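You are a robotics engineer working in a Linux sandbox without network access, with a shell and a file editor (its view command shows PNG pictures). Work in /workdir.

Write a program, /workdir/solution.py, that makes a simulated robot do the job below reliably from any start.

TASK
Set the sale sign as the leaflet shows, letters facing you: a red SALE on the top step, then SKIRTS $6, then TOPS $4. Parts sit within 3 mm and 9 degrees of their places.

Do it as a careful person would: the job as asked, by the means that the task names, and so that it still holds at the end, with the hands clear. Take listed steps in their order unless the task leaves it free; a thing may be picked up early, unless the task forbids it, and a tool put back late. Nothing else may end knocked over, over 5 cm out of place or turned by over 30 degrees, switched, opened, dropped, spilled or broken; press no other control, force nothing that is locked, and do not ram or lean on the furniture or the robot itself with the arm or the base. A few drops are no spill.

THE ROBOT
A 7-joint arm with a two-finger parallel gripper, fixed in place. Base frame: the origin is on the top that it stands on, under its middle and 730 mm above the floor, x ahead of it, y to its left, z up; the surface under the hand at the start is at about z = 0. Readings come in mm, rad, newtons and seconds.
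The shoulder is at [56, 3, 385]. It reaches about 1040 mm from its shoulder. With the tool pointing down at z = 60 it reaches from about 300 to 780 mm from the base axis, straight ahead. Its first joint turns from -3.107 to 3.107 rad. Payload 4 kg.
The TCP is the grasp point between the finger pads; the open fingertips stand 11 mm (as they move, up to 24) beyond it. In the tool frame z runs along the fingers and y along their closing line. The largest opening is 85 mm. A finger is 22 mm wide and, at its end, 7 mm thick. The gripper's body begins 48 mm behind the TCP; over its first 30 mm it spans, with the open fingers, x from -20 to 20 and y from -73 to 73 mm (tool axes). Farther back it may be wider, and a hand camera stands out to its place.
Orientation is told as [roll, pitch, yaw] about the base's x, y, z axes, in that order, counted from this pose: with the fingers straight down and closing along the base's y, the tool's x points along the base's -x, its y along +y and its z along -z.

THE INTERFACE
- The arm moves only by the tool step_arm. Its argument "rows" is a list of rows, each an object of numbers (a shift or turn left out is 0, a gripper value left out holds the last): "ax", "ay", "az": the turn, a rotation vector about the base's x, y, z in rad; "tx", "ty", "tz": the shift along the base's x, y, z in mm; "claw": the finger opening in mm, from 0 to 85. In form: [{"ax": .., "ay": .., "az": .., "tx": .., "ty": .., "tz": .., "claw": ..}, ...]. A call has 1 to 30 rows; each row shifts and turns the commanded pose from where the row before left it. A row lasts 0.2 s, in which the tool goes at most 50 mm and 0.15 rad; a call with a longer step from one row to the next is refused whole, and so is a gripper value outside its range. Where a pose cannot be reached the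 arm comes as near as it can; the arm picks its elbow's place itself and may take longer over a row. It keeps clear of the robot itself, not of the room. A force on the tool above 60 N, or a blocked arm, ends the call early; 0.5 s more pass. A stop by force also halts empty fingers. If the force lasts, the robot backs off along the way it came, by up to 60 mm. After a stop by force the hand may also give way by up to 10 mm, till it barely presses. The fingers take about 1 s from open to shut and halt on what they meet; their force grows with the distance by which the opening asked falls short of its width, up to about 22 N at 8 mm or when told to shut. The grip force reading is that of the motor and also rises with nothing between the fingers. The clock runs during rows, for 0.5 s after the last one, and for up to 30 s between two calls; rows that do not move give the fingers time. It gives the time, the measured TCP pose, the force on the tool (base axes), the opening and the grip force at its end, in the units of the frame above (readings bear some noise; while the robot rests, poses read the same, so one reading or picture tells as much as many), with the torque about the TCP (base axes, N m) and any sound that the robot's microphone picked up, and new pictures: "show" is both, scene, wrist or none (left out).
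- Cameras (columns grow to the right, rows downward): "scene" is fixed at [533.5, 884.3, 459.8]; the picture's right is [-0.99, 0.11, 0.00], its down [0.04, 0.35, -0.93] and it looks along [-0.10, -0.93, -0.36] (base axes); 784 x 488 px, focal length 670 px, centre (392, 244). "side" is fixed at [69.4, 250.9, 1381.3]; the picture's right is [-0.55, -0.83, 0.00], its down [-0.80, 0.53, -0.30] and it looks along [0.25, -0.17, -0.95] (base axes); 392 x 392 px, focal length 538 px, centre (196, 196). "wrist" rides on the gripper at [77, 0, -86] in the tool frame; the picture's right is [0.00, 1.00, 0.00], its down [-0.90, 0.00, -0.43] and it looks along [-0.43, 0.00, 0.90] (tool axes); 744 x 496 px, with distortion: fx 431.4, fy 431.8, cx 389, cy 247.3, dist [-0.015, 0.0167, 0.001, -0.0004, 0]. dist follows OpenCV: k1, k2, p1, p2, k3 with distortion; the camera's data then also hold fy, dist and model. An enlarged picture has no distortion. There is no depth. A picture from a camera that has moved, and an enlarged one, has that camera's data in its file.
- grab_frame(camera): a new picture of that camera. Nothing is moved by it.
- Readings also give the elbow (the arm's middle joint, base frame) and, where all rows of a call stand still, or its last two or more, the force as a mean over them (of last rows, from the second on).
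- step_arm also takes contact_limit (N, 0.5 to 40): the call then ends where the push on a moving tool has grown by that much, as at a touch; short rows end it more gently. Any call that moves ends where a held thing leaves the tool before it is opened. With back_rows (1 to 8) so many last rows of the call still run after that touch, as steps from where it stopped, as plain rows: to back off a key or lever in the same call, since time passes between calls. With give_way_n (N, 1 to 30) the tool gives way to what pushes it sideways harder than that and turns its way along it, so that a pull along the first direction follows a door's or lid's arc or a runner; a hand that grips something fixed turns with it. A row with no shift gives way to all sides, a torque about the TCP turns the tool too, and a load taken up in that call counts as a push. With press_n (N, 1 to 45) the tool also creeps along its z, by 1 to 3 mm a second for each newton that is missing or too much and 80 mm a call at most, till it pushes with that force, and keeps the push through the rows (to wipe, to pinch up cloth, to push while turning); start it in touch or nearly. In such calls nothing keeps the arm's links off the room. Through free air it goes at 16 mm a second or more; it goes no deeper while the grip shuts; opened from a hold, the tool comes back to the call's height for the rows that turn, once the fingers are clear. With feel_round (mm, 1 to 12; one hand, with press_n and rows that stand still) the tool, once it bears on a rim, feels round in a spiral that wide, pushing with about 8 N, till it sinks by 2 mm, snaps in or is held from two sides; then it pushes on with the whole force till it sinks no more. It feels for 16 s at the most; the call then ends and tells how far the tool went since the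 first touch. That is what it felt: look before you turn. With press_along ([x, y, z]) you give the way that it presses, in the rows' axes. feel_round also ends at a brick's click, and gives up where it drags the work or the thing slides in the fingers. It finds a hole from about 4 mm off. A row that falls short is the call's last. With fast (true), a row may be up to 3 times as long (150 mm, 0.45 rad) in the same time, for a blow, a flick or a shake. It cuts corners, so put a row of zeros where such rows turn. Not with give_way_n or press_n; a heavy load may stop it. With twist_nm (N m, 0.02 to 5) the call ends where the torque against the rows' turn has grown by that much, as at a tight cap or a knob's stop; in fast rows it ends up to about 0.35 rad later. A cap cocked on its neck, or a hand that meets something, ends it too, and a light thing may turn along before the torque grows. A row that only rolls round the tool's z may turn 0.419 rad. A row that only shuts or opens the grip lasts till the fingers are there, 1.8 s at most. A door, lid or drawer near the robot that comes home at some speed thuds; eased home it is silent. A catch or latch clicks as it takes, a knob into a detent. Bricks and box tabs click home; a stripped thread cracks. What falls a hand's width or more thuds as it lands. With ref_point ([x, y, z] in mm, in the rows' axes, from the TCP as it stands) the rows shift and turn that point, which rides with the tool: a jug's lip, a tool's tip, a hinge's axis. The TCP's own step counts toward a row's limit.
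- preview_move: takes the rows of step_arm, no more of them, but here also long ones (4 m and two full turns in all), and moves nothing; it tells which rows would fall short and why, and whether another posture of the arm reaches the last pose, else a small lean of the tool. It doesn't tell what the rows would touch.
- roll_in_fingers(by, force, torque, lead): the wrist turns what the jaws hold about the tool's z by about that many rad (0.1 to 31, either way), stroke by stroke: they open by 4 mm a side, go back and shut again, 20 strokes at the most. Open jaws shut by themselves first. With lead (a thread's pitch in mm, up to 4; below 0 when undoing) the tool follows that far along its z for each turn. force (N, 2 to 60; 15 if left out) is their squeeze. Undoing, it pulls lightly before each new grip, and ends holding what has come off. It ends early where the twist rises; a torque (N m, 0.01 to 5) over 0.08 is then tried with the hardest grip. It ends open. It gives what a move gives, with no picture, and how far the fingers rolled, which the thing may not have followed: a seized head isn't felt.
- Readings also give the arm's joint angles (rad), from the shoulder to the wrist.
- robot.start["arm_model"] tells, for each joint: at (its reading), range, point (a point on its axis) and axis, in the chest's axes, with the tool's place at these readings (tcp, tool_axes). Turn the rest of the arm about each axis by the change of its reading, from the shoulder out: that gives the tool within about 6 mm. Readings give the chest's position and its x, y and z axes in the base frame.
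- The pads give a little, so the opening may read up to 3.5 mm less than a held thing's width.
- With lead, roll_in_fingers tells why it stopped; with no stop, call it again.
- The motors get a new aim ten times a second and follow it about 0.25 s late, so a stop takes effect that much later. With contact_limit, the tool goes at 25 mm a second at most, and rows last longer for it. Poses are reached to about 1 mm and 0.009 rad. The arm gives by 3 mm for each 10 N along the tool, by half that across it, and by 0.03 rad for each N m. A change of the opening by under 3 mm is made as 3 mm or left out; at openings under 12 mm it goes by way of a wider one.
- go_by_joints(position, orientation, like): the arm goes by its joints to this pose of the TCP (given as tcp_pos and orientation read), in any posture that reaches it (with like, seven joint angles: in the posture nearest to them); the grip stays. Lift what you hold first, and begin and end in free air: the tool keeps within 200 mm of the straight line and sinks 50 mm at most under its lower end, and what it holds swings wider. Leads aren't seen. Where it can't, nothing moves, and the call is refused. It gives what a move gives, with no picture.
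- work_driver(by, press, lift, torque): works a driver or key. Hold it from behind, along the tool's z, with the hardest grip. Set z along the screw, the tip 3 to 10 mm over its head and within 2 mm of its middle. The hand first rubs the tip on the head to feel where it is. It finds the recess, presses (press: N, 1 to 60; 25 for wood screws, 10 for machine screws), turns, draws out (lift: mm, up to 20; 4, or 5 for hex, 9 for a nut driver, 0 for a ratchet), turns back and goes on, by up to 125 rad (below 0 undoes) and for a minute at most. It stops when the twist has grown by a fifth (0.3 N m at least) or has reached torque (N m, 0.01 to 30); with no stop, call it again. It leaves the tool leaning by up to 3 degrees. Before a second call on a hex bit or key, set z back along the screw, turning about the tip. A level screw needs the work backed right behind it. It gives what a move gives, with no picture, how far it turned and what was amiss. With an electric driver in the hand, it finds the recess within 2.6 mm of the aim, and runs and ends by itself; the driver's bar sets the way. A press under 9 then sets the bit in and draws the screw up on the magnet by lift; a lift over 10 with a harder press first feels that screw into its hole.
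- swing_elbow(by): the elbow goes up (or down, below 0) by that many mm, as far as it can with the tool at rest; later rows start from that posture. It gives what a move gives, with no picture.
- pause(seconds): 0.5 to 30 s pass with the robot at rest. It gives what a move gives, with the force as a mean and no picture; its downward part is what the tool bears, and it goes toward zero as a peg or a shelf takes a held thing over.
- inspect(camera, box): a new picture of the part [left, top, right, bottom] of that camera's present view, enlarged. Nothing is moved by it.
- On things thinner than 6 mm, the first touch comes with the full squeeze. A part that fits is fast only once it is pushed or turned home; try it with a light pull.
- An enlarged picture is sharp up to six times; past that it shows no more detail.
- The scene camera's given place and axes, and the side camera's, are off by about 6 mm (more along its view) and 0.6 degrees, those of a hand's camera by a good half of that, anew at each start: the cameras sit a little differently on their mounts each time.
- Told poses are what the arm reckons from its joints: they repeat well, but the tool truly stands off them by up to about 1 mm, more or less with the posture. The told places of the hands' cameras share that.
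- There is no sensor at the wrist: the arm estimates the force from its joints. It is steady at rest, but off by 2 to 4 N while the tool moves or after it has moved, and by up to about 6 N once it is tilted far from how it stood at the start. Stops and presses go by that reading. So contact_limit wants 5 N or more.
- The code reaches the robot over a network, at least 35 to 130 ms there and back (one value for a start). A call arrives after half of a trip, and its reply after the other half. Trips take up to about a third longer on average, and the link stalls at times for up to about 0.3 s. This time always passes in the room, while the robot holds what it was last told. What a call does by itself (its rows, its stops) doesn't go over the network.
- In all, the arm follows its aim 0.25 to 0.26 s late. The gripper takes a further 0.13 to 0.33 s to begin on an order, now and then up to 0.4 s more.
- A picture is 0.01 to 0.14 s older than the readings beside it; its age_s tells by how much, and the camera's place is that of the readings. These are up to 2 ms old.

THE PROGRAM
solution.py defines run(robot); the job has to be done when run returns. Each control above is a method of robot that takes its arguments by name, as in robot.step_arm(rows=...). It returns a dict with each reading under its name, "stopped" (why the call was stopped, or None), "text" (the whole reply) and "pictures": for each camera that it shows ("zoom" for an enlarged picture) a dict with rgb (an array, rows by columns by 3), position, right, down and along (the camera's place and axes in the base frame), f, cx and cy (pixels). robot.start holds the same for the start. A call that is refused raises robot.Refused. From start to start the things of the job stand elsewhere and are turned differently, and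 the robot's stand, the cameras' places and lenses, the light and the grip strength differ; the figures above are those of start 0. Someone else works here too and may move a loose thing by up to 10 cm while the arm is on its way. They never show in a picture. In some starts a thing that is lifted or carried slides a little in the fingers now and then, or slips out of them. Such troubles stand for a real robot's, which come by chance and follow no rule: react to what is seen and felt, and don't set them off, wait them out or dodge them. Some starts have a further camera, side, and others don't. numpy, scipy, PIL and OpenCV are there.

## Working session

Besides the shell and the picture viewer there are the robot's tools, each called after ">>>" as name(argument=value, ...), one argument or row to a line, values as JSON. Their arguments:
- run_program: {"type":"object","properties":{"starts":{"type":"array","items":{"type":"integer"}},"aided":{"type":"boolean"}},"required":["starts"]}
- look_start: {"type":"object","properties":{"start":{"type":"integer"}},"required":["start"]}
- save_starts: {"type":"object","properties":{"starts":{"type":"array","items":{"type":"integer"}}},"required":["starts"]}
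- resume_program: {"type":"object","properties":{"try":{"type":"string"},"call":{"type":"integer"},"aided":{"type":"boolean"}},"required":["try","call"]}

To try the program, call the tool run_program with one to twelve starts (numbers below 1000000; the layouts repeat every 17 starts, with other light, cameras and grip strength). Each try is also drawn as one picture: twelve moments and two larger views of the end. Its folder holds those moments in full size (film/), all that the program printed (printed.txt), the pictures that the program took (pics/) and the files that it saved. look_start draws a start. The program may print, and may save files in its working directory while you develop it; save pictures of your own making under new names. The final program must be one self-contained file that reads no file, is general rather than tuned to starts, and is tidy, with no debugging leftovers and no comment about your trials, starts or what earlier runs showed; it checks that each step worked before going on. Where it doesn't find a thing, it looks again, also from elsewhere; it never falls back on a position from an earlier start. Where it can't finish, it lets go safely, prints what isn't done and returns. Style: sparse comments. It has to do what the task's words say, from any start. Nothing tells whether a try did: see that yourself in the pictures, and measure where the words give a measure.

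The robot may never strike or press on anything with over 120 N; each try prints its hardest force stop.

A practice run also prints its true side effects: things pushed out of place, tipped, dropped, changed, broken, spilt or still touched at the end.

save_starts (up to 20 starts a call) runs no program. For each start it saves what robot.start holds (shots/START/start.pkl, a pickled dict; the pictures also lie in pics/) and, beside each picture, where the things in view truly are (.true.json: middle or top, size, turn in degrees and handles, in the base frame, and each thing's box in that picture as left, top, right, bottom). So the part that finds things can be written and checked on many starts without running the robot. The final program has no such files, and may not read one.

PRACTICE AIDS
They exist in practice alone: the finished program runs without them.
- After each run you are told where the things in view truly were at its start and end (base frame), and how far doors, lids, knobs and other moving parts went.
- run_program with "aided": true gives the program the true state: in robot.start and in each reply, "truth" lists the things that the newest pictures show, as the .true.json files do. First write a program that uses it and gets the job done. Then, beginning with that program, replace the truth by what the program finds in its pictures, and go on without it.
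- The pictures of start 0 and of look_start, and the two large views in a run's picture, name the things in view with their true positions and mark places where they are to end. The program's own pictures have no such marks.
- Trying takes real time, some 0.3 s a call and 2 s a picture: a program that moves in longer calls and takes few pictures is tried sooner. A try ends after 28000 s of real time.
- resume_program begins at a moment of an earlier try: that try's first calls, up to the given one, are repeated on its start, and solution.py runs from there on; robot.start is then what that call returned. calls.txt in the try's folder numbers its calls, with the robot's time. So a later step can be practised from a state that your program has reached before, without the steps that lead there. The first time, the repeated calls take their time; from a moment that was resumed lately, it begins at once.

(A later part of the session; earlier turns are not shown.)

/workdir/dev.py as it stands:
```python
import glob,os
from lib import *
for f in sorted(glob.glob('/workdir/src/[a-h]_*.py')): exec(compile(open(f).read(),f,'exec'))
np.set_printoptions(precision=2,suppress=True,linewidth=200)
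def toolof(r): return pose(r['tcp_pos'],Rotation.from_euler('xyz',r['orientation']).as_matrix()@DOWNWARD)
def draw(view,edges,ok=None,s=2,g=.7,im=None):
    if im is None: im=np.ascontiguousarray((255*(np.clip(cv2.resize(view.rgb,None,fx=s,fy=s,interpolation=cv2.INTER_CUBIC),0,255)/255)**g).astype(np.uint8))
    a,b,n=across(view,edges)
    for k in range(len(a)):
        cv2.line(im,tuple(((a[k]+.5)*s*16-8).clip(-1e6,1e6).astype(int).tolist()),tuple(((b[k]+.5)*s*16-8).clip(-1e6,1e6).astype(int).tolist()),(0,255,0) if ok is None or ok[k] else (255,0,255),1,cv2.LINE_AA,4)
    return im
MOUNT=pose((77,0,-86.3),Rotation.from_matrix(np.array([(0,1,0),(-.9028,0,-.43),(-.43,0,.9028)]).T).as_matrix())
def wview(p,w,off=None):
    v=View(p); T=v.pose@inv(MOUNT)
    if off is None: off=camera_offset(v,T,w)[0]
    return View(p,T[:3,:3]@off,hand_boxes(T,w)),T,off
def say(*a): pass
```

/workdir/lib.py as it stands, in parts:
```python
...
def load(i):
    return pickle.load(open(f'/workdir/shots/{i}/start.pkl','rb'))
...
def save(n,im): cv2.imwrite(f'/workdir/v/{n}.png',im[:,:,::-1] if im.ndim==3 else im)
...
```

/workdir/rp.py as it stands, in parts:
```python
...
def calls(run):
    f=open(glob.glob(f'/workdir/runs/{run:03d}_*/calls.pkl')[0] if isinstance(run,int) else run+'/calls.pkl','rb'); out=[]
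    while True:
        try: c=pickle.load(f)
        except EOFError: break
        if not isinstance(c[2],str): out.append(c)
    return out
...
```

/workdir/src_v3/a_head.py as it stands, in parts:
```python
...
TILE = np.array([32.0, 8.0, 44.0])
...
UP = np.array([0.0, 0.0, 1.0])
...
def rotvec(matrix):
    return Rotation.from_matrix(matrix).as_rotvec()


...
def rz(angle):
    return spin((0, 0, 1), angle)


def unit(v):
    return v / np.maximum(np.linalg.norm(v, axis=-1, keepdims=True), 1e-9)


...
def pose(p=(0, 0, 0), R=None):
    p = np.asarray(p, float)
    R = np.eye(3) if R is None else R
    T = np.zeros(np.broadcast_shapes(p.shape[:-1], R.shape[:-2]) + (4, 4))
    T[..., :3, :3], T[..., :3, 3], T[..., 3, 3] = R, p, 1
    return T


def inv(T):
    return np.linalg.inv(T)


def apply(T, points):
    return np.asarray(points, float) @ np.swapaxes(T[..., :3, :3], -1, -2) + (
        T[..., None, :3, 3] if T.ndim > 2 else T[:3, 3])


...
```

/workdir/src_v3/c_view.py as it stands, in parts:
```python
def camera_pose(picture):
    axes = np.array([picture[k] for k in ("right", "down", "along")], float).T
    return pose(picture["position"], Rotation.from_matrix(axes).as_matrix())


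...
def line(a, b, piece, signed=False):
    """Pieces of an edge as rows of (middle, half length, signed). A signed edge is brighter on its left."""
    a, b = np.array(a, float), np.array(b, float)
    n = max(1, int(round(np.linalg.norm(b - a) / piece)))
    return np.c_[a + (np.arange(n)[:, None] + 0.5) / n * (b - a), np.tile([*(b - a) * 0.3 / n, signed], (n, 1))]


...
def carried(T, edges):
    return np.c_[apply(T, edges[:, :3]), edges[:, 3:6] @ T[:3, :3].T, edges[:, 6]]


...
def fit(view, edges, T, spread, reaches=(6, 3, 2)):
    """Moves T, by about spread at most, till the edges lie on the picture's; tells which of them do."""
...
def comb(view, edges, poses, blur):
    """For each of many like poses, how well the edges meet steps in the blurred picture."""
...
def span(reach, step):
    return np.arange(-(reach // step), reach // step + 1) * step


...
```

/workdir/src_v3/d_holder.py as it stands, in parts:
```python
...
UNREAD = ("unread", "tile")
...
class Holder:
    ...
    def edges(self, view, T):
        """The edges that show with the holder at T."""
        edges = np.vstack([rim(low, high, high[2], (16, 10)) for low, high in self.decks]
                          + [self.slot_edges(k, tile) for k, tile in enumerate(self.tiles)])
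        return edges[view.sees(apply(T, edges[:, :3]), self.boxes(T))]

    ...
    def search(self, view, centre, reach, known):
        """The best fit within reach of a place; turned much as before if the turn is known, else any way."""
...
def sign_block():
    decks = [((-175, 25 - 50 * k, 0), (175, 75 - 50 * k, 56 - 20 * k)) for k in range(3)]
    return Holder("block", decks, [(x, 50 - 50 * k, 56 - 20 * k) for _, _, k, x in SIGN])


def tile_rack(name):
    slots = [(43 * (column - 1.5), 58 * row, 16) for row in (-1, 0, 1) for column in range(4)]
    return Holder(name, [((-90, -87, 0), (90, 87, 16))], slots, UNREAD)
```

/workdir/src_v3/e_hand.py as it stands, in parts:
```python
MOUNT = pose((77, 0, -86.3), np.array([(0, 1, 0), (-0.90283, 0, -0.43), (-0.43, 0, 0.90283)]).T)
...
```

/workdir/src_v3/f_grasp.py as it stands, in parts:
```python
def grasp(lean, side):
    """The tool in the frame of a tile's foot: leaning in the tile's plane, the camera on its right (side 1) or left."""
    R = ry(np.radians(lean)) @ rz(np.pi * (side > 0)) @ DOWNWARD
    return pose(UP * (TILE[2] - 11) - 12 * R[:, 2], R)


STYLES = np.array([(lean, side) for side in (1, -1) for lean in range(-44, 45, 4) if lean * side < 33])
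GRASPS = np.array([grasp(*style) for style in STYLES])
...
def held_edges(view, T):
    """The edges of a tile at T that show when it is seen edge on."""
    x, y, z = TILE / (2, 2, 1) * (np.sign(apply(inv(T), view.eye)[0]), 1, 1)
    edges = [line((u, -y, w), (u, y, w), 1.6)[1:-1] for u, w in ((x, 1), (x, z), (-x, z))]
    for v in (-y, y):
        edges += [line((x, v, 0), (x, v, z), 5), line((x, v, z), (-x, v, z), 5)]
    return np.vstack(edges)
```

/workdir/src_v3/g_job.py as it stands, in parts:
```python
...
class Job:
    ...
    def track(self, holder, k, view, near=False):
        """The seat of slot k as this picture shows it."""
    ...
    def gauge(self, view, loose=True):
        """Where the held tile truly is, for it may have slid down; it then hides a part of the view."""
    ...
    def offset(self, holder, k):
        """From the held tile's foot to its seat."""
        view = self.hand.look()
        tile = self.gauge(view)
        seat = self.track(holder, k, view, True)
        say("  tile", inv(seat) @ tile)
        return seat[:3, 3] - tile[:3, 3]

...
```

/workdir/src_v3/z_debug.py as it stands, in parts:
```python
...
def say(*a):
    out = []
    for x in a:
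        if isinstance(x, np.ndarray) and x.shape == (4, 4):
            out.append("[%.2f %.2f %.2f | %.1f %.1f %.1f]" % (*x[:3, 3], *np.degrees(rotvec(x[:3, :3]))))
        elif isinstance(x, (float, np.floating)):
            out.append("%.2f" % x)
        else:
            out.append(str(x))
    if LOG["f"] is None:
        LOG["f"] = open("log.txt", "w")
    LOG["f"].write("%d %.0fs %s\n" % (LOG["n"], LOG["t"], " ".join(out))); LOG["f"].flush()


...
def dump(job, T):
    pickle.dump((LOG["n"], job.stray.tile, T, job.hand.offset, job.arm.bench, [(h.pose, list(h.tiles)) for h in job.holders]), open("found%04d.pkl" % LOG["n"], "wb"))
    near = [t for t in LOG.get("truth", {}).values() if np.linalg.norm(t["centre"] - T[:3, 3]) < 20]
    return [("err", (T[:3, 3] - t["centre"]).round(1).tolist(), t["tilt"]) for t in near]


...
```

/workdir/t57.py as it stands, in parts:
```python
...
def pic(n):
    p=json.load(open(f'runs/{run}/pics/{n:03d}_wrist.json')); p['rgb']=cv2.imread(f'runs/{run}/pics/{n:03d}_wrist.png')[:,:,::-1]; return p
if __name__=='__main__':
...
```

>>> run_program(
  starts=[136],
  aided=true,
)

```text
start 136: the program ran to its end; ended at 83 s after 41 calls; force stops 0; side effects: sign tile is still touched; picture: runs/040_start136/film.png
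truly, at the start (base frame, mm): sign block middle [366.0, 34.0, 28.0], turned -141.0 degrees; letter tile middle [172.0, -149.0, 27.0], turned -135.0 degrees; letter tile middle [213.0, -190.0, 27.0], turned -135.0 degrees; letter tile middle [183.0, -220.0, 27.0], turned -135.0 degrees; letter tile middle [254.0, -231.0, 27.0], turned -135.0 degrees; letter tile middle [679.0, 197.0, 27.0], turned -134.0 degrees; letter tile middle [667.0, 268.0, 27.0], turned -134.0 degrees; letter tile middle [709.0, 228.0, 27.0], turned -134.0 degrees; letter tile middle [566.0, 247.0, 27.0], turned -134.0 degrees; letter tile middle [111.0, -210.0, 27.0], turned -135.0 degrees; letter tile middle [536.0, 216.0, 27.0], turned -134.0 degrees; price tile middle [244.0, -159.0, 27.0], turned -135.0 degrees; price tile middle [578.0, 176.0, 27.0], turned -134.0 degrees; letter tile middle [649.0, 166.0, 27.0], turned -134.0 degrees; letter tile middle [203.0, -118.0, 27.0], turned -135.0 degrees; letter tile middle [224.0, -261.0, 27.0], turned -135.0 degrees
truly, at the end (base frame, mm): sign block middle [366.0, 34.0, 28.0], turned -141.0 degrees; letter tile middle [441.0, 30.0, 67.0], turned -140.0 degrees; letter tile middle [213.0, -190.0, 27.0], turned -135.0 degrees; letter tile middle [183.0, -220.0, 27.0], turned -135.0 degrees; letter tile middle [254.0, -231.0, 27.0], turned -135.0 degrees; letter tile middle [679.0, 197.0, 27.0], turned -134.0 degrees; letter tile middle [667.0, 268.0, 27.0], turned -134.0 degrees; letter tile middle [709.0, 228.0, 27.0], turned -134.0 degrees; letter tile middle [566.0, 247.0, 27.0], turned -134.0 degrees; letter tile middle [111.0, -210.0, 27.0], turned -135.0 degrees; letter tile middle [536.0, 216.0, 27.0], turned -134.0 degrees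; price tile middle [244.0, -159.0, 27.0], turned -135.0 degrees; price tile middle [578.0, 176.0, 27.0], turned -134.0 degrees; letter tile middle [649.0, 166.0, 27.0], turned -134.0 degrees; letter tile middle [203.0, -118.0, 27.0], turned -135.0 degrees; letter tile middle [224.0, -261.0, 27.0], turned -135.0 degrees
practice cap
```

```bash
cd /workdir && cat runs/040_start136/log.txt | tail -50
```

```text
6 13s   read 3 ('white', 'S') 0.95 1.00 0.75
6 13s   read 4 ('white', 'K') 0.97 1.00 0.42
6 13s   read 5 ('yellow', '5') 0.95 1.00 0.83
6 13s   read 6 ('white', 'N') 0.93 1.00 0.25
6 13s   read 7 ('yellow', '6') 0.94 1.00 0.75
6 13s   read 8 ('white', 'I') 0.94 1.00 0.50
6 13s   read 9 ('white', 'S') 0.96 1.00 0.75
6 13s   read 10 ('white', 'T') 0.96 0.83 0.58
6 13s   read 11 ('white', 'L') 0.11 0.00 1.00
7 18s elbow 604.10
8 18s locate right rack [7.44 -1.37 1.32 | -0.1 -0.6 0.1] 0.94
8 18s   read 0 ('white', 'O') 0.94 1.00 0.67
8 18s   read 1 ('red', 'S') 0.93 1.00 0.75
8 18s   read 2 ('yellow', '4') 0.96 1.00 0.83
8 18s   read 3 ('white', 'T') 0.96 1.00 0.67
8 18s   read 4 ('yellow', '$') 0.93 1.00 0.75
8 18s   read 5 ('red', 'A') 0.97 1.00 0.92
8 18s   read 6 ('red', 'L') 0.96 1.00 0.83
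8 18s   read 7 ('white', 'S') 0.94 1.00 0.75
8 18s   read 8 ('yellow', '3') 0.96 1.00 0.83
8 18s   read 9 ('red', 'E') 0.96 1.00 1.00
8 18s   read 10 ('white', 'P') 0.95 1.00 0.83
8 18s   read 11 ('white', 'A') 0.28 0.25 1.00
10 22s locate block [6.09 -2.09 -0.72 | 0.0 -0.5 0.0] 0.98
10 22s TAKE ('red', 'S') right rack 1 for 0 [32  1] -8.40
13 30s PREVIEW would fall short: row 7 (row 7: the arm would meet the robot's body; short by 18.0 mm and 0.0 rad; no clear posture reaches the last pose from here; it does with the tool turned by [-0.017, 0.244, 0.105] rad about the base axes)
13 30s SETBACK the place is out of reach [166.00 -154.80 164.80 | -57.5 138.0 16.2]
13 30s TAKE ('red', 'S') right rack 1 for 0 [32 -1] -3.40
16 41s PREVIEW would fall short: row 7 (row 7: the arm would meet the robot's body; short by 18.0 mm and 0.0 rad; no clear posture reaches the last pose from here; it does with the tool turned by [0.157, 0.157, 0.14] rad about the base axes)
16 41s SETBACK the place is out of reach [166.00 -155.50 164.70 | -150.1 -61.9 -43.2]
16 41s TAKE ('red', 'S') right rack 1 for 0 [-40   1] -2.00
20 48s   track right rack [-3.63 1.16 -0.96 | 0.1 0.3 0.5] 0.97 False
21 49s   track right rack [-0.39 -1.00 -0.88 | 0.2 0.4 0.1] 0.96 True
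23 53s   grip 8.00 27.40
24 53s   gauge [1.05 0.03 -0.02 | -0.0 0.0 0.0] [0 0 0 1 1 1 1 1 1] 0.54 8.00
30 61s   gauge [0.29 0.08 -0.00 | -0.0 -0.1 0.0] [0 0 0 1 1 1 1 1 1] 0.51 8.00
30 61s   track block [-2.85 0.60 -1.47 | 0.1 0.2 0.5] 0.98 False
30 61s PLACE ('red', 'S') block 0
31 64s   gauge [0.26 0.09 -0.01 | -0.0 -0.1 0.0] [0 0 0 1 1 1 1 1 1] 0.54 8.00
31 64s   track block [0.01 -0.05 -1.24 | 0.2 0.1 0.0] 0.97 True
31 64s   tile [0.69 -0.04 16.37 | -0.0 -0.1 -0.1]
32 66s   insert [-0.23 -0.05  0.77] [0.9, -0.3, -0.5]
32 66s   gauge [0.36 0.17 -0.01 | -0.0 -0.2 -0.0] [0 0 0 0 1 1 1 1 1] 0.44 8.00
32 66s   track block [-0.19 0.46 -1.39 | 0.2 0.1 0.0] 0.94 True
32 66s   tile [-0.03 -0.27 0.96 | -0.1 -0.2 -0.1]
34 69s   check 0.93 1.00
34 69s TAKE ('red', 'A') right rack 5 for 1 [12  1] -14.40
38 78s   track right rack [0.00 1.96 -0.72 | 0.7 0.1 -0.5] 0.98 False
39 79s   track right rack [0.57 -1.15 -0.30 | 0.7 0.1 -0.0] 0.94 True
41 83s   grip 8.00 27.50
```

```bash
cd /workdir && cat > t71.py <<'E'
from dev import *
run='039_start136'
def pic(n):
    p=json.load(open(f'runs/{run}/pics/{n:03d}_wrist.json')); p['rgb']=cv2.imread(f'runs/{run}/pics/{n:03d}_wrist.png')[:,:,::-1]; return p
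def say(*a):
    out=[]
    for x in a:
        if isinstance(x,np.ndarray) and x.shape==(4,4): out.append("[%.2f %.2f %.2f | %.1f %.1f %.1f]" % (*x[:3, 3], *np.degrees(rotvec(x[:3, :3]))))
        elif isinstance(x,(float,np.floating)): out.append('%.2f'%x)
        else: out.append(str(x))
    print(*out)
import dev; dev.say=say
v,T,off=wview(pic(2),85.0); print('off',off)
class H: pass
job=Job.__new__(Job); job.hand=H(); job.block=sign_block(); job.block.pose=pose((366,34,0),rz(np.radians(-140.6)))
rack=tile_rack('right rack')
L=['wO','rS','y4','wT','y$','rA','rL','wS','y3','rE','wP',None]
rack.tiles=[t and UNREAD for t in L]
R=rz(np.radians(-135)); rack.pose=pose(np.array([172,-149,0])-R@rack.slots[1]*(1,1,0),R)
def look(n,w):
    v,T,_=wview(pic(n),w,off); job.hand.tool=T; job.hand.opening=w; job.hand.look=lambda: v; return v
seat=job.track(rack,1,look(27,24)); seat=job.track(rack,1,look(28,24),True); look(29,24)
g=[tuple(s) for s in STYLES].index((-40,1))
job.held=pose((inv(job.hand.tool)@seat)[:3,3]*(1,0,1),GRASPS[g][:3,:3].T)
F=job.gauge(look(32,8),False); job.held=inv(job.hand.tool)@F
v=look(39,8); job.gauge(v); job.track(job.block,0,v)
ims=[]
for n in (40,42,43,44):
    print('--',n); v=look(n,8)
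    T=job.hand.tool@job.held; edges=held_edges(v,T)
    slides=np.arange(-3,12,.25); poses=T@pose(-slides[:,None]*UP)
    marks=[comb(v,edges[k:k+3],poses,1.2) for k in (0,3,6)]
    for m in marks: print(m[::4])
    print(job.offset(job.block,0))
    F=v.hand[-1][0]
    ims.append(draw(v,carried(F,edges),s=3)[3*230:3*430,3*340:3*440])
save('a',np.hstack(ims))
E
python t71.py
```

```text
off [-4.63 -0.71  1.41]
  track right rack [-2.09 1.43 -1.51 | 0.2 0.4 0.5] 0.97 False
  track right rack [-1.03 -0.46 -1.09 | 0.2 0.4 0.1] 0.98 True
  gauge [-0.11 0.11 -0.01 | -0.0 -0.0 0.0] [1 1 1 0 0 0 0 0 0] 0.46 8
  gauge [-0.62 0.13 -0.01 | -0.0 -0.3 -0.0] [1 1 1 0 0 0 0 0 0] 0.51 8
  track block [-1.16 1.09 -1.89 | 0.2 0.2 0.4] 0.98 False
-- 40
[0.86 0.86 0.86 0.86 0.98 0.98 0.98 0.98 0.98 0.95 0.95 0.95 0.95 0.95 0.73]
[0.07 0.07 0.05 0.05 0.07 0.07 0.07 0.1  0.1  0.1  0.11 0.11 0.11 0.11 0.11]
[0.03 0.03 0.02 0.01 0.02 0.02 0.02 0.03 0.03 0.03 0.03 0.04 0.04 0.04 0.04]
  gauge [-0.03 0.09 -0.03 | -0.0 -0.6 0.0] [1 1 1 0 0 0 0 0 0] 0.51 8
  track block [0.21 0.27 -1.35 | 0.2 0.2 -0.0] 0.96 True
  tile [-0.46 0.25 16.42 | 0.1 -0.4 -0.3]
[ -0.51  -0.11 -16.42]
-- 42
[1.   1.   1.   1.   1.   1.   1.   1.   1.   0.96 0.96 0.96 0.96 0.96 0.75]
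[0.1  0.1  0.11 0.11 0.11 0.11 0.11 0.1  0.1  0.1  0.09 0.09 0.08 0.08 0.08]
[0.03 0.03 0.02 0.02 0.03 0.03 0.03 0.03 0.03 0.03 0.02 0.02 0.02 0.02 0.03]
  gauge [-0.10 0.12 -0.03 | -0.0 -0.6 0.0] [1 1 1 0 0 0 0 0 0] 0.51 8
  track block [-0.46 0.18 -1.26 | 0.2 0.1 0.0] 0.96 True
  tile [0.37 0.29 11.28 | 0.1 -0.4 -0.4]
[  0.1    0.46 -11.28]
-- 43
[0.85 0.85 0.85 0.85 0.98 0.98 0.98 0.98 0.98 0.94 0.94 0.94 0.94 0.94 0.74]
[0.1  0.1  0.12 0.12 0.12 0.12 0.12 0.14 0.14 0.14 0.16 0.17 0.18 0.18 0.18]
[0.02 0.02 0.02 0.05 0.06 0.06 0.05 0.03 0.03 0.03 0.02 0.01 0.01 0.03 0.03]
  gauge [-0.04 0.09 -0.02 | -0.0 -0.7 0.0] [1 1 1 0 0 0 0 0 0] 0.49 8
  track block [0.43 -0.29 -1.50 | 0.2 0.1 -0.1] 0.96 True
  tile [-0.06 0.15 17.37 | 0.1 -0.4 -0.3]
[ -0.14   0.07 -17.37]
-- 44
[1.   1.   1.   1.   1.   1.   1.   1.   1.   0.96 0.96 0.96 0.96 0.96 0.74]
[0.09 0.09 0.09 0.09 0.15 0.15 0.15 0.19 0.19 0.19 0.3  0.31 0.81 0.81 0.81]
[0.04 0.04 0.03 0.02 0.02 0.02 0.02 0.02 0.02 0.02 0.02 0.02 0.02 0.03 0.03]
  SLIDE 9.25
  gauge [-0.62 0.26 0.00 | 0.0 0.3 -0.0] [1 1 1 1 0 0 0 0 0] 0.59 8
  track block [-0.54 0.29 -1.39 | 0.2 0.2 0.0] 0.95 True
  tile [0.53 -0.45 1.86 | -0.2 -0.1 0.2]
[ 0.7  -0.01 -1.86]
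```

View /workdir/v/a.png

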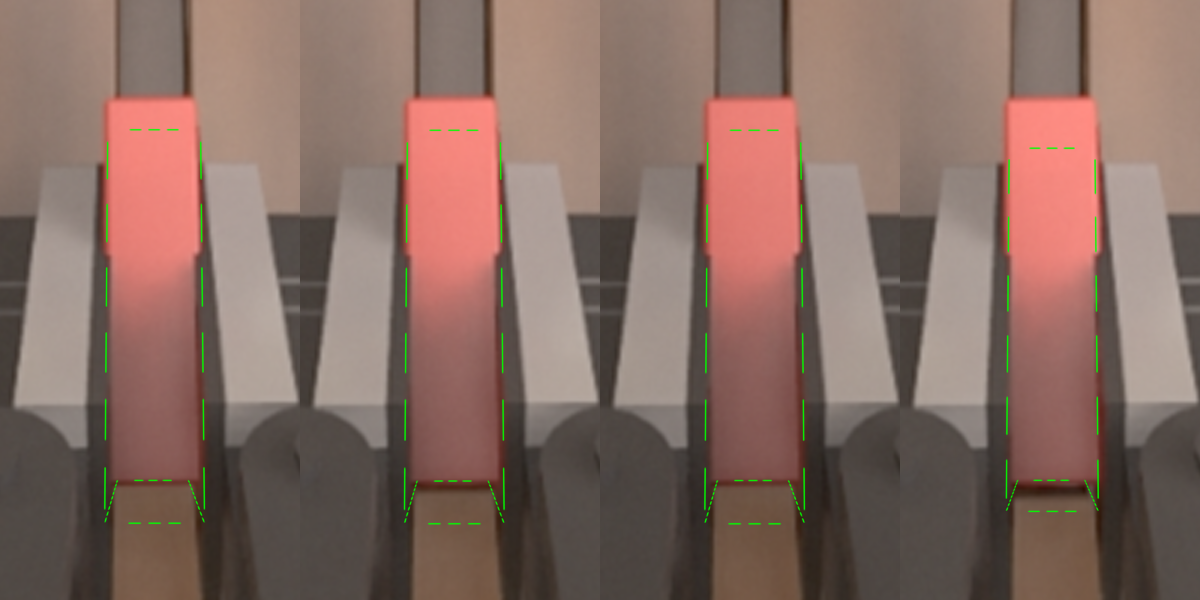

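```bash
cd /workdir && cat rp.py; ls runs/*/calls.pkl | wc -l; ls runs/*/calls.pkl | tr '\n' ' '; grep -n "def held_edges" -A12 src/f_grasp.py; grep -n "def seize" -A16 src/g_job.py; nproc
```

```text
from dev import *
def calls(run):
    f=open(glob.glob(f'/workdir/runs/{run:03d}_*/calls.pkl')[0] if isinstance(run,int) else run+'/calls.pkl','rb'); out=[]
    while True:
        try: c=pickle.load(f)
        except EOFError: break
        if not isinstance(c[2],str): out.append(c)
    return out
def pic(c,cam='wrist'):
    p=dict(c[2]['pictures'][cam])
    if p['rgb'].ndim<3: p['rgb']=cv2.imdecode(p['rgb'],-1)
    return p
def calls_to(run,last):
    f=open(run+'/calls.pkl','rb'); out=[]
    while len(out)<=last:
        try: c=pickle.load(f)
        except EOFError: break
        if not isinstance(c[2],str): out.append(c)
    return out
49
runs/009_start5/calls.pkl runs/010_start0/calls.pkl runs/010_start1/calls.pkl runs/010_start2/calls.pkl runs/010_start3/calls.pkl runs/011_start17/calls.pkl runs/011_start18/calls.pkl runs/011_start21/calls.pkl runs/011_start22/calls.pkl runs/011_start23/calls.pkl runs/011_start24/calls.pkl runs/011_start25/calls.pkl runs/011_start26/calls.pkl runs/011_start27/calls.pkl runs/011_start28/calls.pkl runs/011_start29/calls.pkl runs/011_start30/calls.pkl runs/013_start26/calls.pkl runs/014_start26/calls.pkl runs/015_start42/calls.pkl runs/015_start43/calls.pkl runs/015_start53/calls.pkl runs/015_start55/calls.pkl runs/015_start61/calls.pkl runs/015_start63/calls.pkl runs/016_start0/calls.pkl runs/017_start42/calls.pkl runs/018_start43/calls.pkl runs/018_start53/calls.pkl runs/018_start55/calls.pkl runs/018_start61/calls.pkl runs/020_start61/calls.pkl runs/021_start43/calls.pkl runs/022_start55/calls.pkl runs/023_start70/calls.pkl runs/023_start71/calls.pkl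 runs/023_start72/calls.pkl runs/023_start73/calls.pkl runs/023_start74/calls.pkl runs/023_start75/calls.pkl runs/023_start76/calls.pkl runs/023_start77/calls.pkl runs/023_start78/calls.pkl runs/023_start79/calls.pkl runs/024_start72/calls.pkl runs/024_start73/calls.pkl runs/024_start76/calls.pkl runs/024_start86/calls.pkl runs/040_start136/calls.pkl 38:def held_edges(view, T):
39-    """The edges of a tile at T that show when it is seen edge on."""
40-    x, y, z = TILE / (2, 2, 1) * (np.sign(apply(inv(T), view.eye)[0]), 1, 1)
41-    edges = [line((u, -y, w), (u, y, w), 1.6)[1:-1] for u, w in ((x, 1), (x, z), (-x, z))]
42-    for v in (-y, y):
43-        edges += [line((x, v, 0), (x, v, z), 5), line((x, v, z), (-x, v, z), 5)]
44-    return np.vstack(edges)
192:    def seize(self, foot, g):
193-        """Shuts the fingers on the faces of the tile at foot, and lifts it."""
194-        hand = self.hand
195-        hand.look()
196-        self.held = pose((inv(hand.tool) @ foot)[:3, 3] * (1, 0, 1), GRASPS[g][:3, :3].T)
197-        hand.clasp(TILE[1])
198-        self.load, self.style, self.stray = self.stray.tile, g, None
199-        tile = self.gauge(hand.look(), False)
200-        self.held = inv(hand.tool) @ tile
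201-        hand.glide(shifted(hand.aim, UP * 14), step=7)
202-        self.rise()
203-
204-    def gauge(self, view, loose=True):
205-        """Where the held tile truly is, for it may have slid down; it then hides a part of the view."""
206-        T = self.hand.tool @ self.held
207-        edges = held_edges(view, T)
208-        if loose:
2
```

```bash
cd /workdir && grep -h "TAKE" runs/0[1-3]*/log.txt | sed 's/.*\[\(.*\)\].*/\1/' | awk '{print $1*$2}' | sort -n | uniq -c | tr '\n' ';'; echo; grep -h "SLIDE" runs/0[1-3]*/log.txt | awk '{print $NF}' | sort -n | uniq -c | tr '\n' ';'
```

```text
      2 -40;      2 -36;      2 -32;    143 0;      3 4;      8 8;      3 12;      7 16;      1 24;      3 32;      1 192;      1 234;      3 270;      1 280;      2 300;      1 320;      1 341;      1 385;      1 416;      1 420;      1 432;      1 456;      1 520;      1 615;      1 630;      1 644;      1 690;      1 700;      1 731;      1 795;      1 988;      1 1081;      1 1083;      1 1166;      1 1274;      1 1275;      1 1276;      1 1300;      1 1320;      1 1375;      1 1404;      1 1508;      1 1566;      1 1728;      1 1980;      1 2100;      1 2144;      1 2178;      1 2304;      1 2409;      1 2542;      1 2660;      1 2870;      1 2880;      1 2940;      1 2960;      1 3040;      1 3116;      1 3276;      1 3382;      1 3402;      1 3483;      1 4048;      1 4095;      1 4140;      1 4320;      1 4508;      1 4830;      1 4848;      1 4850;      1 4876;      1 5040;      1 5115;      1 5280;      1 5390;      1 5488;      1 5830;      1 5871;      1 5883;      1 5916;      1 6105;      1 6160;      1 6840;      1 7254;      1 7524;      1 7739;      1 7747;      1 7840;      1 7973;      1 8050;      2 8120;      1 8307;      1 8540;      1 8710;      1 8760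;      1 9044;      1 9088;      1 9240;      1 9324;      1 9450;      1 9576;      1 9975;      1 11172;      1 11424;      2 11475;      1 11620;      1 11880;      1 11985;      1 12180;      1 12320;      1 12496;      1 12546;      1 12699;      1 12876;      1 13260;      1 13448;      1 13617;      1 13650;      1 13770;      1 15288;      1 15300;      1 15500;      1 15700;      1 16000;      1 16068;      1 16320;      1 17115;      1 17201;      1 17290;      1 17325;      1 17430;      2 17600;      1 17848;      1 17914;      1 18060;      1 18270;      1 19046;      1 19780;      1 19928;      1 20240;      1 20764;      1 21004;      1 21112;      1 21177;      1 22310;      1 22385;      1 22852;      1 22990;      1 23484;      1 23837;      1 24276;      1 24477;      1 24830;      1 24875;      1 25250;      1 25410;      1 26894;      1 27068;      1 27265;      1 27675;      1 27690;      1 27738;      1 28016;      1 28288;      1 29260;      1 29512;      1 29670;      1 30392;      1 30450;      1 30719;      1 31020;      1 31416;      1 31740;      1 33152;      1 33227;      1 33319;      1 33972;      1 34050;      1 34277;      1 34408;      1 35133;      1 35520;      1 35938;      1 36108;      1 36646;      1 36960;      1 38080;      1 38936;      1 39200;      1 39780;      1 39935;      1 39990;      1 40386;      1 40508;      1 41000;      1 41500;      1 41580;      1 41648;      1 41796;      1 42543;      1 43160;      1 43344;      1 44275;      1 44662;      1 47300;      1 47704;      1 47770;      1 48060;      1 48125;      1 48330;      1 48960;      2 49206;      1 49680;      1 50374;      1 50778;      1 51129;      1 51404;      1 52060;      1 52072;      1 53460;      1 54150;      1 56842;      1 57036;      1 57102;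      1 57109;      1 58286;      1 58500;      1 59170;      1 59494;      1 59976;      1 60255;      1 60695;      1 61104;      1 61182;      1 62418;      1 63345;      1 63552;      1 65000;      1 65538;      1 65835;      1 66531;      1 67200;      2 67392;      1 68575;      1 68688;      1 69720;      1 70172;      1 70950;      1 71706;      1 72025;      1 73365;      1 73372;      1 75924;      1 77252;      1 77292;      1 77728;      1 78176;      1 78540;      1 78996;      1 79904;      1 80908;      1 81765;      1 82236;      1 83304;      1 83980;      1 84372;      1 84422;      1 84448;      1 86632;      1 88060;      1 89411;      1 89540;      1 90000;      1 90750;      1 90792;      1 91012;      1 92736;      1 92880;      1 92988;      1 94122;      1 94184;      1 95004;      1 97318;      1 98784;      1 98923;      1 98940;      1 99185;      1 100744;      1 100980;      1 101592;      1 102543;      1 102564;      1 102724;      1 103329;      1 104922;      1 105062;      1 106128;      1 108206;      1 110197;      1 110925;      1 111220;      1 111792;      1 113295;      1 113400;      1 113940;      1 113968;      1 114312;      1 116472;      1 116748;      1 117459;      1 118008;      1 118575;      1 119080;      1 123039;      1 123105;      1 123480;      1 125271;      1 125400;      1 126169;      1 127110;      1 127503;      1 127735;      1 131532;      1 132729;      1 132913;      1 133635;      1 134068;      1 135729;      1 138159;      1 139416;      1 139810;      1 139986;      1 143338;      1 144612;      1 145500;      1 148658;      1 149500;      1 150040;      1 151116;      1 151843;      1 159414;      1 160085;      1 161595;      1 163800;      1 164952;      1 167132;      1 169806;      1 176018;      1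 184092;      1 187372;      1 191700;      1 205320;      1 213568;      1 233835;      1 249000;      1 330776;      1 356624;
      1 -2.25;      2 -1.50;      1 -1.25;      1 1.50;      1 1.75;      1 2.25;      2 3.50;      1 4.50;      1 4.75;      1 5.00;      1 5.25;      1 10.50;
```

```bash
cd /workdir && cat > t72.py <<'E'
import glob,re,numpy as np,collections
rows=[]
for f in sorted(glob.glob('runs/0*/log.txt')):
    if int(f[5:8])<11: continue
    L=open(f).read().splitlines(); lean=None
    for i,l in enumerate(L):
        m=re.search(r'TAKE .* \[\s*(-?\d+)\s+(-?\d+)\]',l)
        if m: lean=int(m[1])*int(m[2]),int(m[2])
        if '  grip ' in l and i+1<len(L) and 'gauge' in L[i+1] and lean:
            m=re.search(r'gauge \[(\S+) (\S+) (\S+) .*\] \[(.*)\] (\S+)',L[i+1])
            ins=[x for x in L[i+2:i+60]]
            n=0
            for x in ins:
                if 'TAKE' in x: break
                n+='insert' in x
            rows.append((lean[0],lean[1],float(m[1])*lean[1],m[4].replace(' ',''),n,f,l.split()[0])); lean=None
by=collections.defaultdict(list)
for r in rows: by[r[0]].append(r)
for k in sorted(by):
    x=np.array([r[2] for r in by[k]]); print(k,len(x),'mean %.2f sd %.2f min %.2f max %.2f'%(x.mean(),x.std(),x.min(),x.max()),'multi',sum(r[4]>1 for r in by[k]),collections.Counter(r[3] for r in by[k]).most_common(4))
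for r in rows:
    if r[0]<-10 or r[4]>1: print(r)
E
python t72.py
```

```text
-40 3 mean 0.13 sd 0.95 min -1.18 max 1.05 multi 1 [('111000000', 1), ('110000111', 1), ('000111111', 1)]
0 135 mean 0.06 sd 0.41 min -0.98 max 1.18 multi 9 [('000111111', 65), ('100111111', 9), ('010111111', 6), ('111111111', 5)]
4 3 mean 0.07 sd 0.28 min -0.15 max 0.46 multi 0 [('000111111', 2), ('100111111', 1)]
8 8 mean -0.20 sd 0.35 min -0.69 max 0.39 multi 2 [('000111111', 3), ('111111111', 1), ('110111111', 1), ('100111111', 1)]
12 3 mean 0.10 sd 0.09 min -0.03 max 0.17 multi 0 [('011111111', 1), ('010111111', 1), ('100111111', 1)]
16 7 mean -0.09 sd 0.48 min -0.82 max 0.46 multi 1 [('100000111', 1), ('110111111', 1), ('011111101', 1), ('000010111', 1)]
24 1 mean 0.20 sd 0.00 min 0.20 max 0.20 multi 0 [('111110111', 1)]
32 1 mean -0.62 sd 0.00 min -0.62 max -0.62 multi 0 [('001111111', 1)]
(0, 1, -0.21, '010111111', 2, 'runs/017_start43/log.txt', '4463')
(0, 1, 0.02, '010000111', 2, 'runs/017_start43/log.txt', '4552')
(0, 1, 0.75, '100111111', 3, 'runs/018_start53/log.txt', '302')
(8, 1, -0.69, '000111111', 2, 'runs/018_start55/log.txt', '23')
(0, 1, 0.0, '000111111', 2, 'runs/018_start55/log.txt', '443')
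(-40, 1, -1.18, '111000000', 1, 'runs/018_start61/log.txt', '29')
(8, 1, 0.28, '000111111', 2, 'runs/018_start61/log.txt', '126')
(0, 1, 0.49, '000111111', 7, 'runs/018_start61/log.txt', '229')
(0, 1, 0.99, '101111111', 4, 'runs/023_start74/log.txt', '550')
(0, 1, -0.26, '000000111', 2, 'runs/023_start75/log.txt', '152')
(0, 1, -0.35, '000111111', 2, 'runs/023_start75/log.txt', '315')
(16, 1, -0.82, '000010111', 2, 'runs/023_start75/log.txt', '528')
(-40, 1, 0.52, '110000111', 2, 'runs/023_start78/log.txt', '32')
(0, 1, -0.43, '011111111', 2, 'runs/023_start78/log.txt', '538')
(-40, 1, 1.05, '000111111', 1, 'runs/040_start136/log.txt', '23')
```

```bash
cd /workdir && cat > t73.py <<'E'
from rp import *
import re
data=[]
for f in sorted(glob.glob('runs/0*/calls.pkl')):
    run=f[:-10]
    if int(f[5:8])<11 or int(f[5:8]) in (13,14,16,17,20,21,22): continue
    C=calls(run); L=open(run+'/log.txt').read().splitlines()
    first=next(i for i,c in enumerate(C) if i and c[0]=='grab_frame' and c[2]['grip_width']>80) if any(c[0]=='grab_frame' and c[2]['grip_width']>80 for c in C) else 0
    off=wview(pic(C[first]),C[first][2]['grip_width'])[2]
    shifts={int(l.split()[0]):[float(x) for x in re.search(r'gauge \[(\S+) (\S+) (\S+)',l).groups()] for i,l in enumerate(L) if 'gauge [' in l and '  grip ' in L[i-1]}
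    for i,c in enumerate(C[:-2]):
        if c[0]=='step_arm' and c[1]['rows']==[{'claw':0}] and C[i+1][0]=='grab_frame' and 5<c[2]['grip_width']<11 and C[i-1][2].get('pictures'):
            later=[]
            for d in C[i+2:]:
                if not 5<d[2].get('grip_width',8)<11: break
                if d[2].get('pictures') and 'wrist' in d[2]['pictures']: later.append((d[2]['pictures']['wrist'],d[2].get('grip_width',8)))
            data.append(dict(run=run,i=i,off=off,before=C[i-1][2]['pictures']['wrist'],after=C[i+1][2]['pictures']['wrist'],w=c[2]['grip_width'],later=later,shift=shifts.get(i+1)))
    print(run,len(data),off,flush=True)
pickle.dump(data,open('/tmp/grips.pkl','wb'))
E
time python t73.py | tail -42; ls -la /tmp/grips.pkl; free -g
```

```text
               total        used        free      shared  buff/cache   available
Mem:               3           0           3           0           0           3
Swap:              0           0           0Traceback (most recent call last):
  File "/workdir/t73.py", line 8, in <module>
    first=next(i for i,c in enumerate(C) if i and c[0]=='grab_frame' and c[2]['grip_width']>80) if any(c[0]=='grab_frame' and c[2]['grip_width']>80 for c in C) else 0
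                                                                                                   ~~~^^^^^^^^^^^^^^^^^^^^^^^^^^^^^^^^^^^^^^^^^^^^^^^^^^^^^^^^^
  File "/workdir/t73.py", line 8, in <genexpr>
    first=next(i for i,c in enumerate(C) if i and c[0]=='grab_frame' and c[2]['grip_width']>80) if any(c[0]=='grab_frame' and c[2]['grip_width']>80 for c in C) else 0
                                                                                                                              ~~~~^^^^^^^^^^^^^^
KeyError: 'grip_width'

real	0m0.448s
user	0m0.481s
sys	0m0.135s
ls: cannot access '/tmp/grips.pkl': No such file or directory
```

```bash
cd /workdir && cat > t73.py <<'E'
from rp import *
import re
os.makedirs('/tmp/grips',exist_ok=True)
for f in sorted(glob.glob('runs/0*/calls.pkl')):
    run=f[:-10]; data=[]
    if int(f[5:8])<11 or int(f[5:8]) in (13,14,16,17,20,21,22): continue
    C=calls(run); L=open(run+'/log.txt').read().splitlines()
    W=[];w=85
    for c in C: w=c[2].get('grip_width',w); W.append(w)
    first=next((i for i,c in enumerate(C) if i and c[0]=='grab_frame' and W[i]>80 and 'wrist' in c[2]['pictures']),0)
    off=wview(pic(C[first]),W[first])[2]
    shifts={int(l.split()[0]):[float(x) for x in re.search(r'gauge \[(\S+) (\S+) (\S+)',l).groups()] for i,l in enumerate(L) if 'gauge [' in l and '  grip ' in L[i-1]}
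    for i,c in enumerate(C[:-2]):
        if c[0]=='step_arm' and c[1]['rows']==[{'claw':0}] and C[i+1][0]=='grab_frame' and 5<W[i]<11 and C[i-1][2].get('pictures'):
            later=[]
            for j in range(i+2,len(C)):
                d=C[j]
                if not 5<W[j]<11: break
                if d[2].get('pictures') and 'wrist' in d[2]['pictures']: later.append((d[2]['pictures']['wrist'],W[j],j))
            data.append(dict(run=run,i=i,off=off,before=C[i-1][2]['pictures']['wrist'],after=C[i+1][2]['pictures']['wrist'],w=W[i],later=later,shift=shifts.get(i+1)))
    print(run,len(data),off,flush=True)
    pickle.dump(data,open('/tmp/grips/'+run[5:]+'.pkl','wb'))
E
time python t73.py | tail -42; du -sh /tmp/grips
```

```text
runs/011_start17 0 [-0.23  0.63 -3.  ]
runs/011_start18 0 [1.82 2.46 0.45]
runs/011_start21 0 [-3.78  0.97  5.4 ]
runs/011_start22 0 [-1.37 -0.08  4.96]
runs/011_start23 0 [ 3.14  1.51 -3.85]
runs/011_start24 0 [-3.03  2.02 -0.73]
runs/011_start25 0 [-3.33 -1.23  0.88]
runs/011_start26 0 [-1.71  1.18 -1.05]
runs/011_start27 0 [-0.49 -0.7  -5.16]
runs/011_start28 0 [-1.09 -0.5  -0.17]
runs/011_start29 0 [ 1.57  2.14 -0.15]
runs/011_start30 0 [1.28 0.9  3.09]
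runs/015_start42 18 [-1.4   1.84  5.17]
runs/015_start43 18 [ 1.75 -5.33  0.55]
runs/015_start53 18 [-3.33  0.22 -0.27]
runs/015_start55 18 [ 4.47  1.97 -3.61]
runs/015_start61 18 [-1.32  1.77 -1.42]
runs/015_start63 18 [-1.86  0.87 -1.44]
runs/018_start43 11 [ 1.72 -5.22  1.09]
runs/018_start53 14 [-3.34  0.22 -0.27]
runs/018_start55 18 [ 4.48  1.97 -3.6 ]
runs/018_start61 10 [-1.31  1.76 -1.46]
runs/023_start70 21 [-0.6   2.14 -3.47]
runs/023_start71 21 [ 0.79  1.68 -2.97]
runs/023_start72 0 [-0.03 -0.23  1.05]
runs/023_start73 0 [-5.46 -0.41  5.52]
runs/023_start74 23 [ 3.51  1.3  -3.82]
runs/023_start75 23 [-3.94  1.16  0.47]
runs/023_start76 0 [-0.17 -2.67  1.4 ]
runs/023_start77 0 [ 0.64 -2.49  0.37]
runs/023_start78 25 [ 0.75  1.3  -5.34]
runs/023_start79 0 [-1.92 -0.3   4.89]
runs/024_start72 2 [-0.03 -0.23  1.05]
runs/024_start73 2 [-5.46 -0.41  5.52]
runs/024_start76 2 [-0.17 -2.67  1.4 ]
runs/024_start86 2 [-0.06 -3.88 -4.03]
runs/040_start136 1 [-4.5  -0.72  1.2 ]
716M	/tmp/grips
real	0m17.795s
user	0m13.958s
sys	0m3.937s
```

```bash
cd /workdir && cat > t74.py <<'E'
from rp import *
def dec(p):
    p=dict(p)
    if p['rgb'].ndim<3: p['rgb']=cv2.imdecode(p['rgb'],-1)
    return p
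def grips():
    for f in sorted(glob.glob('/tmp/grips/*.pkl')):
        for d in pickle.load(open(f,'rb')):
            A,B=camera_pose(d['before'])@inv(MOUNT),camera_pose(d['after'])@inv(MOUNT)
            # signed lean: camera side positive
            d['lean']=np.degrees(np.arctan2(B[2,0],-B[2,2])); d['A'],d['B']=A,B
            yield d
if __name__=='__main__':
    R=[]
    for d in grips():
        A,B=d['A'],d['B']; xh=unit(B[:3,0]*(1,1,0)); mv=B[:3,3]-A[:3,3]
        if d['shift']: R.append((d['lean'],mv@xh,mv[2],d['shift'][0],d['run'],d['i']))
    for r in R:
        if abs(r[0])>20: print(r)
    X=np.array([r[:4] for r in R]); print(len(X),X.std(0),np.corrcoef(X.T))
E
python t74.py
```

```text
(np.float64(21.170968707695216), np.float64(-0.00828207341293376), np.float64(0.0016924427907127892), 0.88, 'runs/018_start53', 342)
(np.float64(40.16015060359682), np.float64(-0.039089658517779784), np.float64(0.10109304172496536), -1.18, 'runs/018_start61', 29)
(np.float64(40.10593896631697), np.float64(0.03443351639790691), np.float64(0.1010128175114744), 0.52, 'runs/023_start78', 32)
(np.float64(-32.06904203940702), np.float64(0.08823177804785534), np.float64(0.038655415397208515), 0.62, 'runs/023_start78', 465)
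(np.float64(-23.86941257188075), np.float64(0.023805510803348043), np.float64(0.14728242629091426), 0.2, 'runs/023_start78', 797)
(np.float64(39.97833766126008), np.float64(-0.6299655682258868), np.float64(0.09942182750872064), 1.05, 'runs/040_start136', 23)
175 [7.36 0.15 0.23 0.63] [[ 1.   -0.08  0.02  0.01]
 [-0.08  1.    0.05 -0.21]
 [ 0.02  0.05  1.    0.2 ]
 [ 0.01 -0.21  0.2   1.  ]]
```

```bash
cd /workdir && cat > t75.py <<'E'
from t74 import *
import sys
def held_edges2(view, T):
    eye = apply(inv(T), view.eye)[0]
    x, y, z = TILE / (2, 2, 1) * (np.sign(eye), 1, 1)
    side = abs(eye) > TILE[0] / 2 + 2
    ends = [line((u, -y, w), (u, y, w), 1.6)[1:-1] for u, w in ((x, z), (-x, z), (x, 1))[:2 + side]]
    sides = [line((x, v, z), end, 5) for v in (-y, y) for end in ((-x, v, z), (x, v, 0))[:1 + side]]
    return ends, np.vstack(ends + sides)
def first(view,T,bonus=0.3,w=(1,1)):
    ends,edges=held_edges2(view,T)
    shifts=span(4,0.2); poses=T@pose(shifts[:,None]*(1,0,0))
    m=sum(k*comb(view,e,poses,1.2) for k,e in zip(w,ends))+bonus*np.exp(-(shifts/2)**2)
    T=poses[m.argmax()]
    return fit(view,edges,T,(1.5,0.5,0.4,0.002,0.004,0.002),(3,2))
def old(view,T):
    return fit(view,held_edges(view,T),T,(1.5,0.5,0.4,0.002,0.004,0.002),(5,3,2))
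def nominal(d):
    B=d['B']; lean=-d['lean']; return B@inv(grasp(4*round(lean/4),1))
if __name__=='__main__':
    ims=[];n=0;bad=0;badold=0
    for d in grips():
        if abs(d['B'][2,1])>0.05: continue
        v,_,_=wview(dec(d['after']),d['w'],d['off']); N=nominal(d)
        a=np.array([(inv(N)@first(v,N@pose((e,0,0)))[0])[0,3] for e in (-2,-1,0,1,2)])
        b=np.array([(inv(N)@old(v,N@pose((e,0,0)))[0])[0,3] for e in (-2,-1,0,1,2)])
        n+=1; bad+=np.ptp(a)>0.5; badold+=np.ptp(b)>0.5
        if np.ptp(a)>0.5 or abs(a[2]-b[2])>0.4:
            print(d['run'],d['i'],'%.0f'%d['lean'],a,b)
            F=first(v,N)[0]
            im=draw(v,carried(F,held_edges2(v,F)[1]),s=2)[2*200:2*440,2*360:2*420].copy(); cv2.putText(im,'%s %d'%(d['run'][-2:],d['i']),(2,14),0,.45,(0,255,255),1); ims.append(im)
    print(n,bad,badold)
    while len(ims)%12: ims.append(0*ims[0])
    save('a',np.vstack([np.hstack(ims[k:k+12]) for k in range(0,min(36,len(ims)),12)]))
E
time python t75.py
```

```text
runs/015_start53 104 -0 [1.97 1.97 1.97 1.97 1.98] [-1.66 -0.93 -0.11  1.96  2.03]
runs/015_start55 319 -12 [1.15 1.12 1.12 1.15 1.15] [-0.14 -0.    0.11  0.36  1.26]
runs/015_start61 222 -0 [1.1 1.1 1.1 1.1 1.1] [-2.78  0.19  0.27  1.09  1.15]
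runs/015_start61 315 -32 [-2.22 -2.22  1.21  1.21  1.73] [-2.32  0.42  0.84  1.2   1.61]
runs/015_start63 19 -4 [-0.46 -0.46 -0.21  0.24  0.24] [-0.53 -0.46 -0.37  0.26  1.82]
runs/018_start53 127 0 [-2.45 -2.45 -2.45 -2.45 -2.41] [-2.44 -2.39 -0.79  0.55  2.04]
runs/018_start53 342 21 [-1.46 -1.46 -1.46  1.68  1.68] [-1.46 -1.44  0.32  1.65  1.71]
runs/018_start55 153 0 [-0.82 -0.    0.01  0.02  0.02] [-0.88 -0.83 -0.    0.06  1.31]
runs/018_start61 29 40 [1.27 1.27 1.27 1.27 1.28] [-1.62 -1.57 -1.53  1.25  1.29]
runs/018_start61 362 0 [2.07 2.11 2.11 2.11 2.11] [-2.01  0.86  0.91  2.06  2.11]
runs/023_start70 110 -0 [0.05 0.05 0.05 0.05 6.  ] [-1.56 -0.01  0.05  0.11  1.37]
runs/023_start71 75 -0 [-1.65 -1.62 -1.62 -1.62 -1.62] [-1.71 -1.51 -0.87  1.4   2.07]
runs/023_start71 123 0 [-0.8  -0.8  -0.8  -0.8   3.15] [-0.98 -0.9  -0.77  0.93  3.05]
runs/023_start71 331 0 [-1.12 -1.1  -0.36 -0.36 -1.1 ] [-1.15 -1.07 -0.34 -0.28  2.69]
runs/023_start75 23 -8 [-0.51 -0.51 -0.5   0.19  0.19] [-0.66 -0.59 -0.14  0.31  1.74]
runs/023_start75 152 -0 [-0.45 -0.45  0.3   0.3   0.3 ] [-1.79 -0.48 -0.42  0.43  1.45]
runs/023_start78 32 40 [0.91 0.89 0.89 0.91 0.95] [-1.9  -1.88 -0.88  0.95  1.92]
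runs/023_start78 465 -32 [-0.52 -0.18 -0.04  0.35  0.7 ] [-0.91 -0.51 -0.14  0.32  0.86]
runs/024_start86 28 -16 [-0.9  -0.87 -0.34 -0.34 -0.34] [-1.01 -0.86 -0.61 -0.12  0.68]
runs/040_start136 23 40 [0.32 0.32 0.32 0.89 0.89] [-2.34 -2.31  0.35  0.9   2.62]
283 12 279
real	0m37.342s
user	0m37.342s
sys	0m1.705s
```

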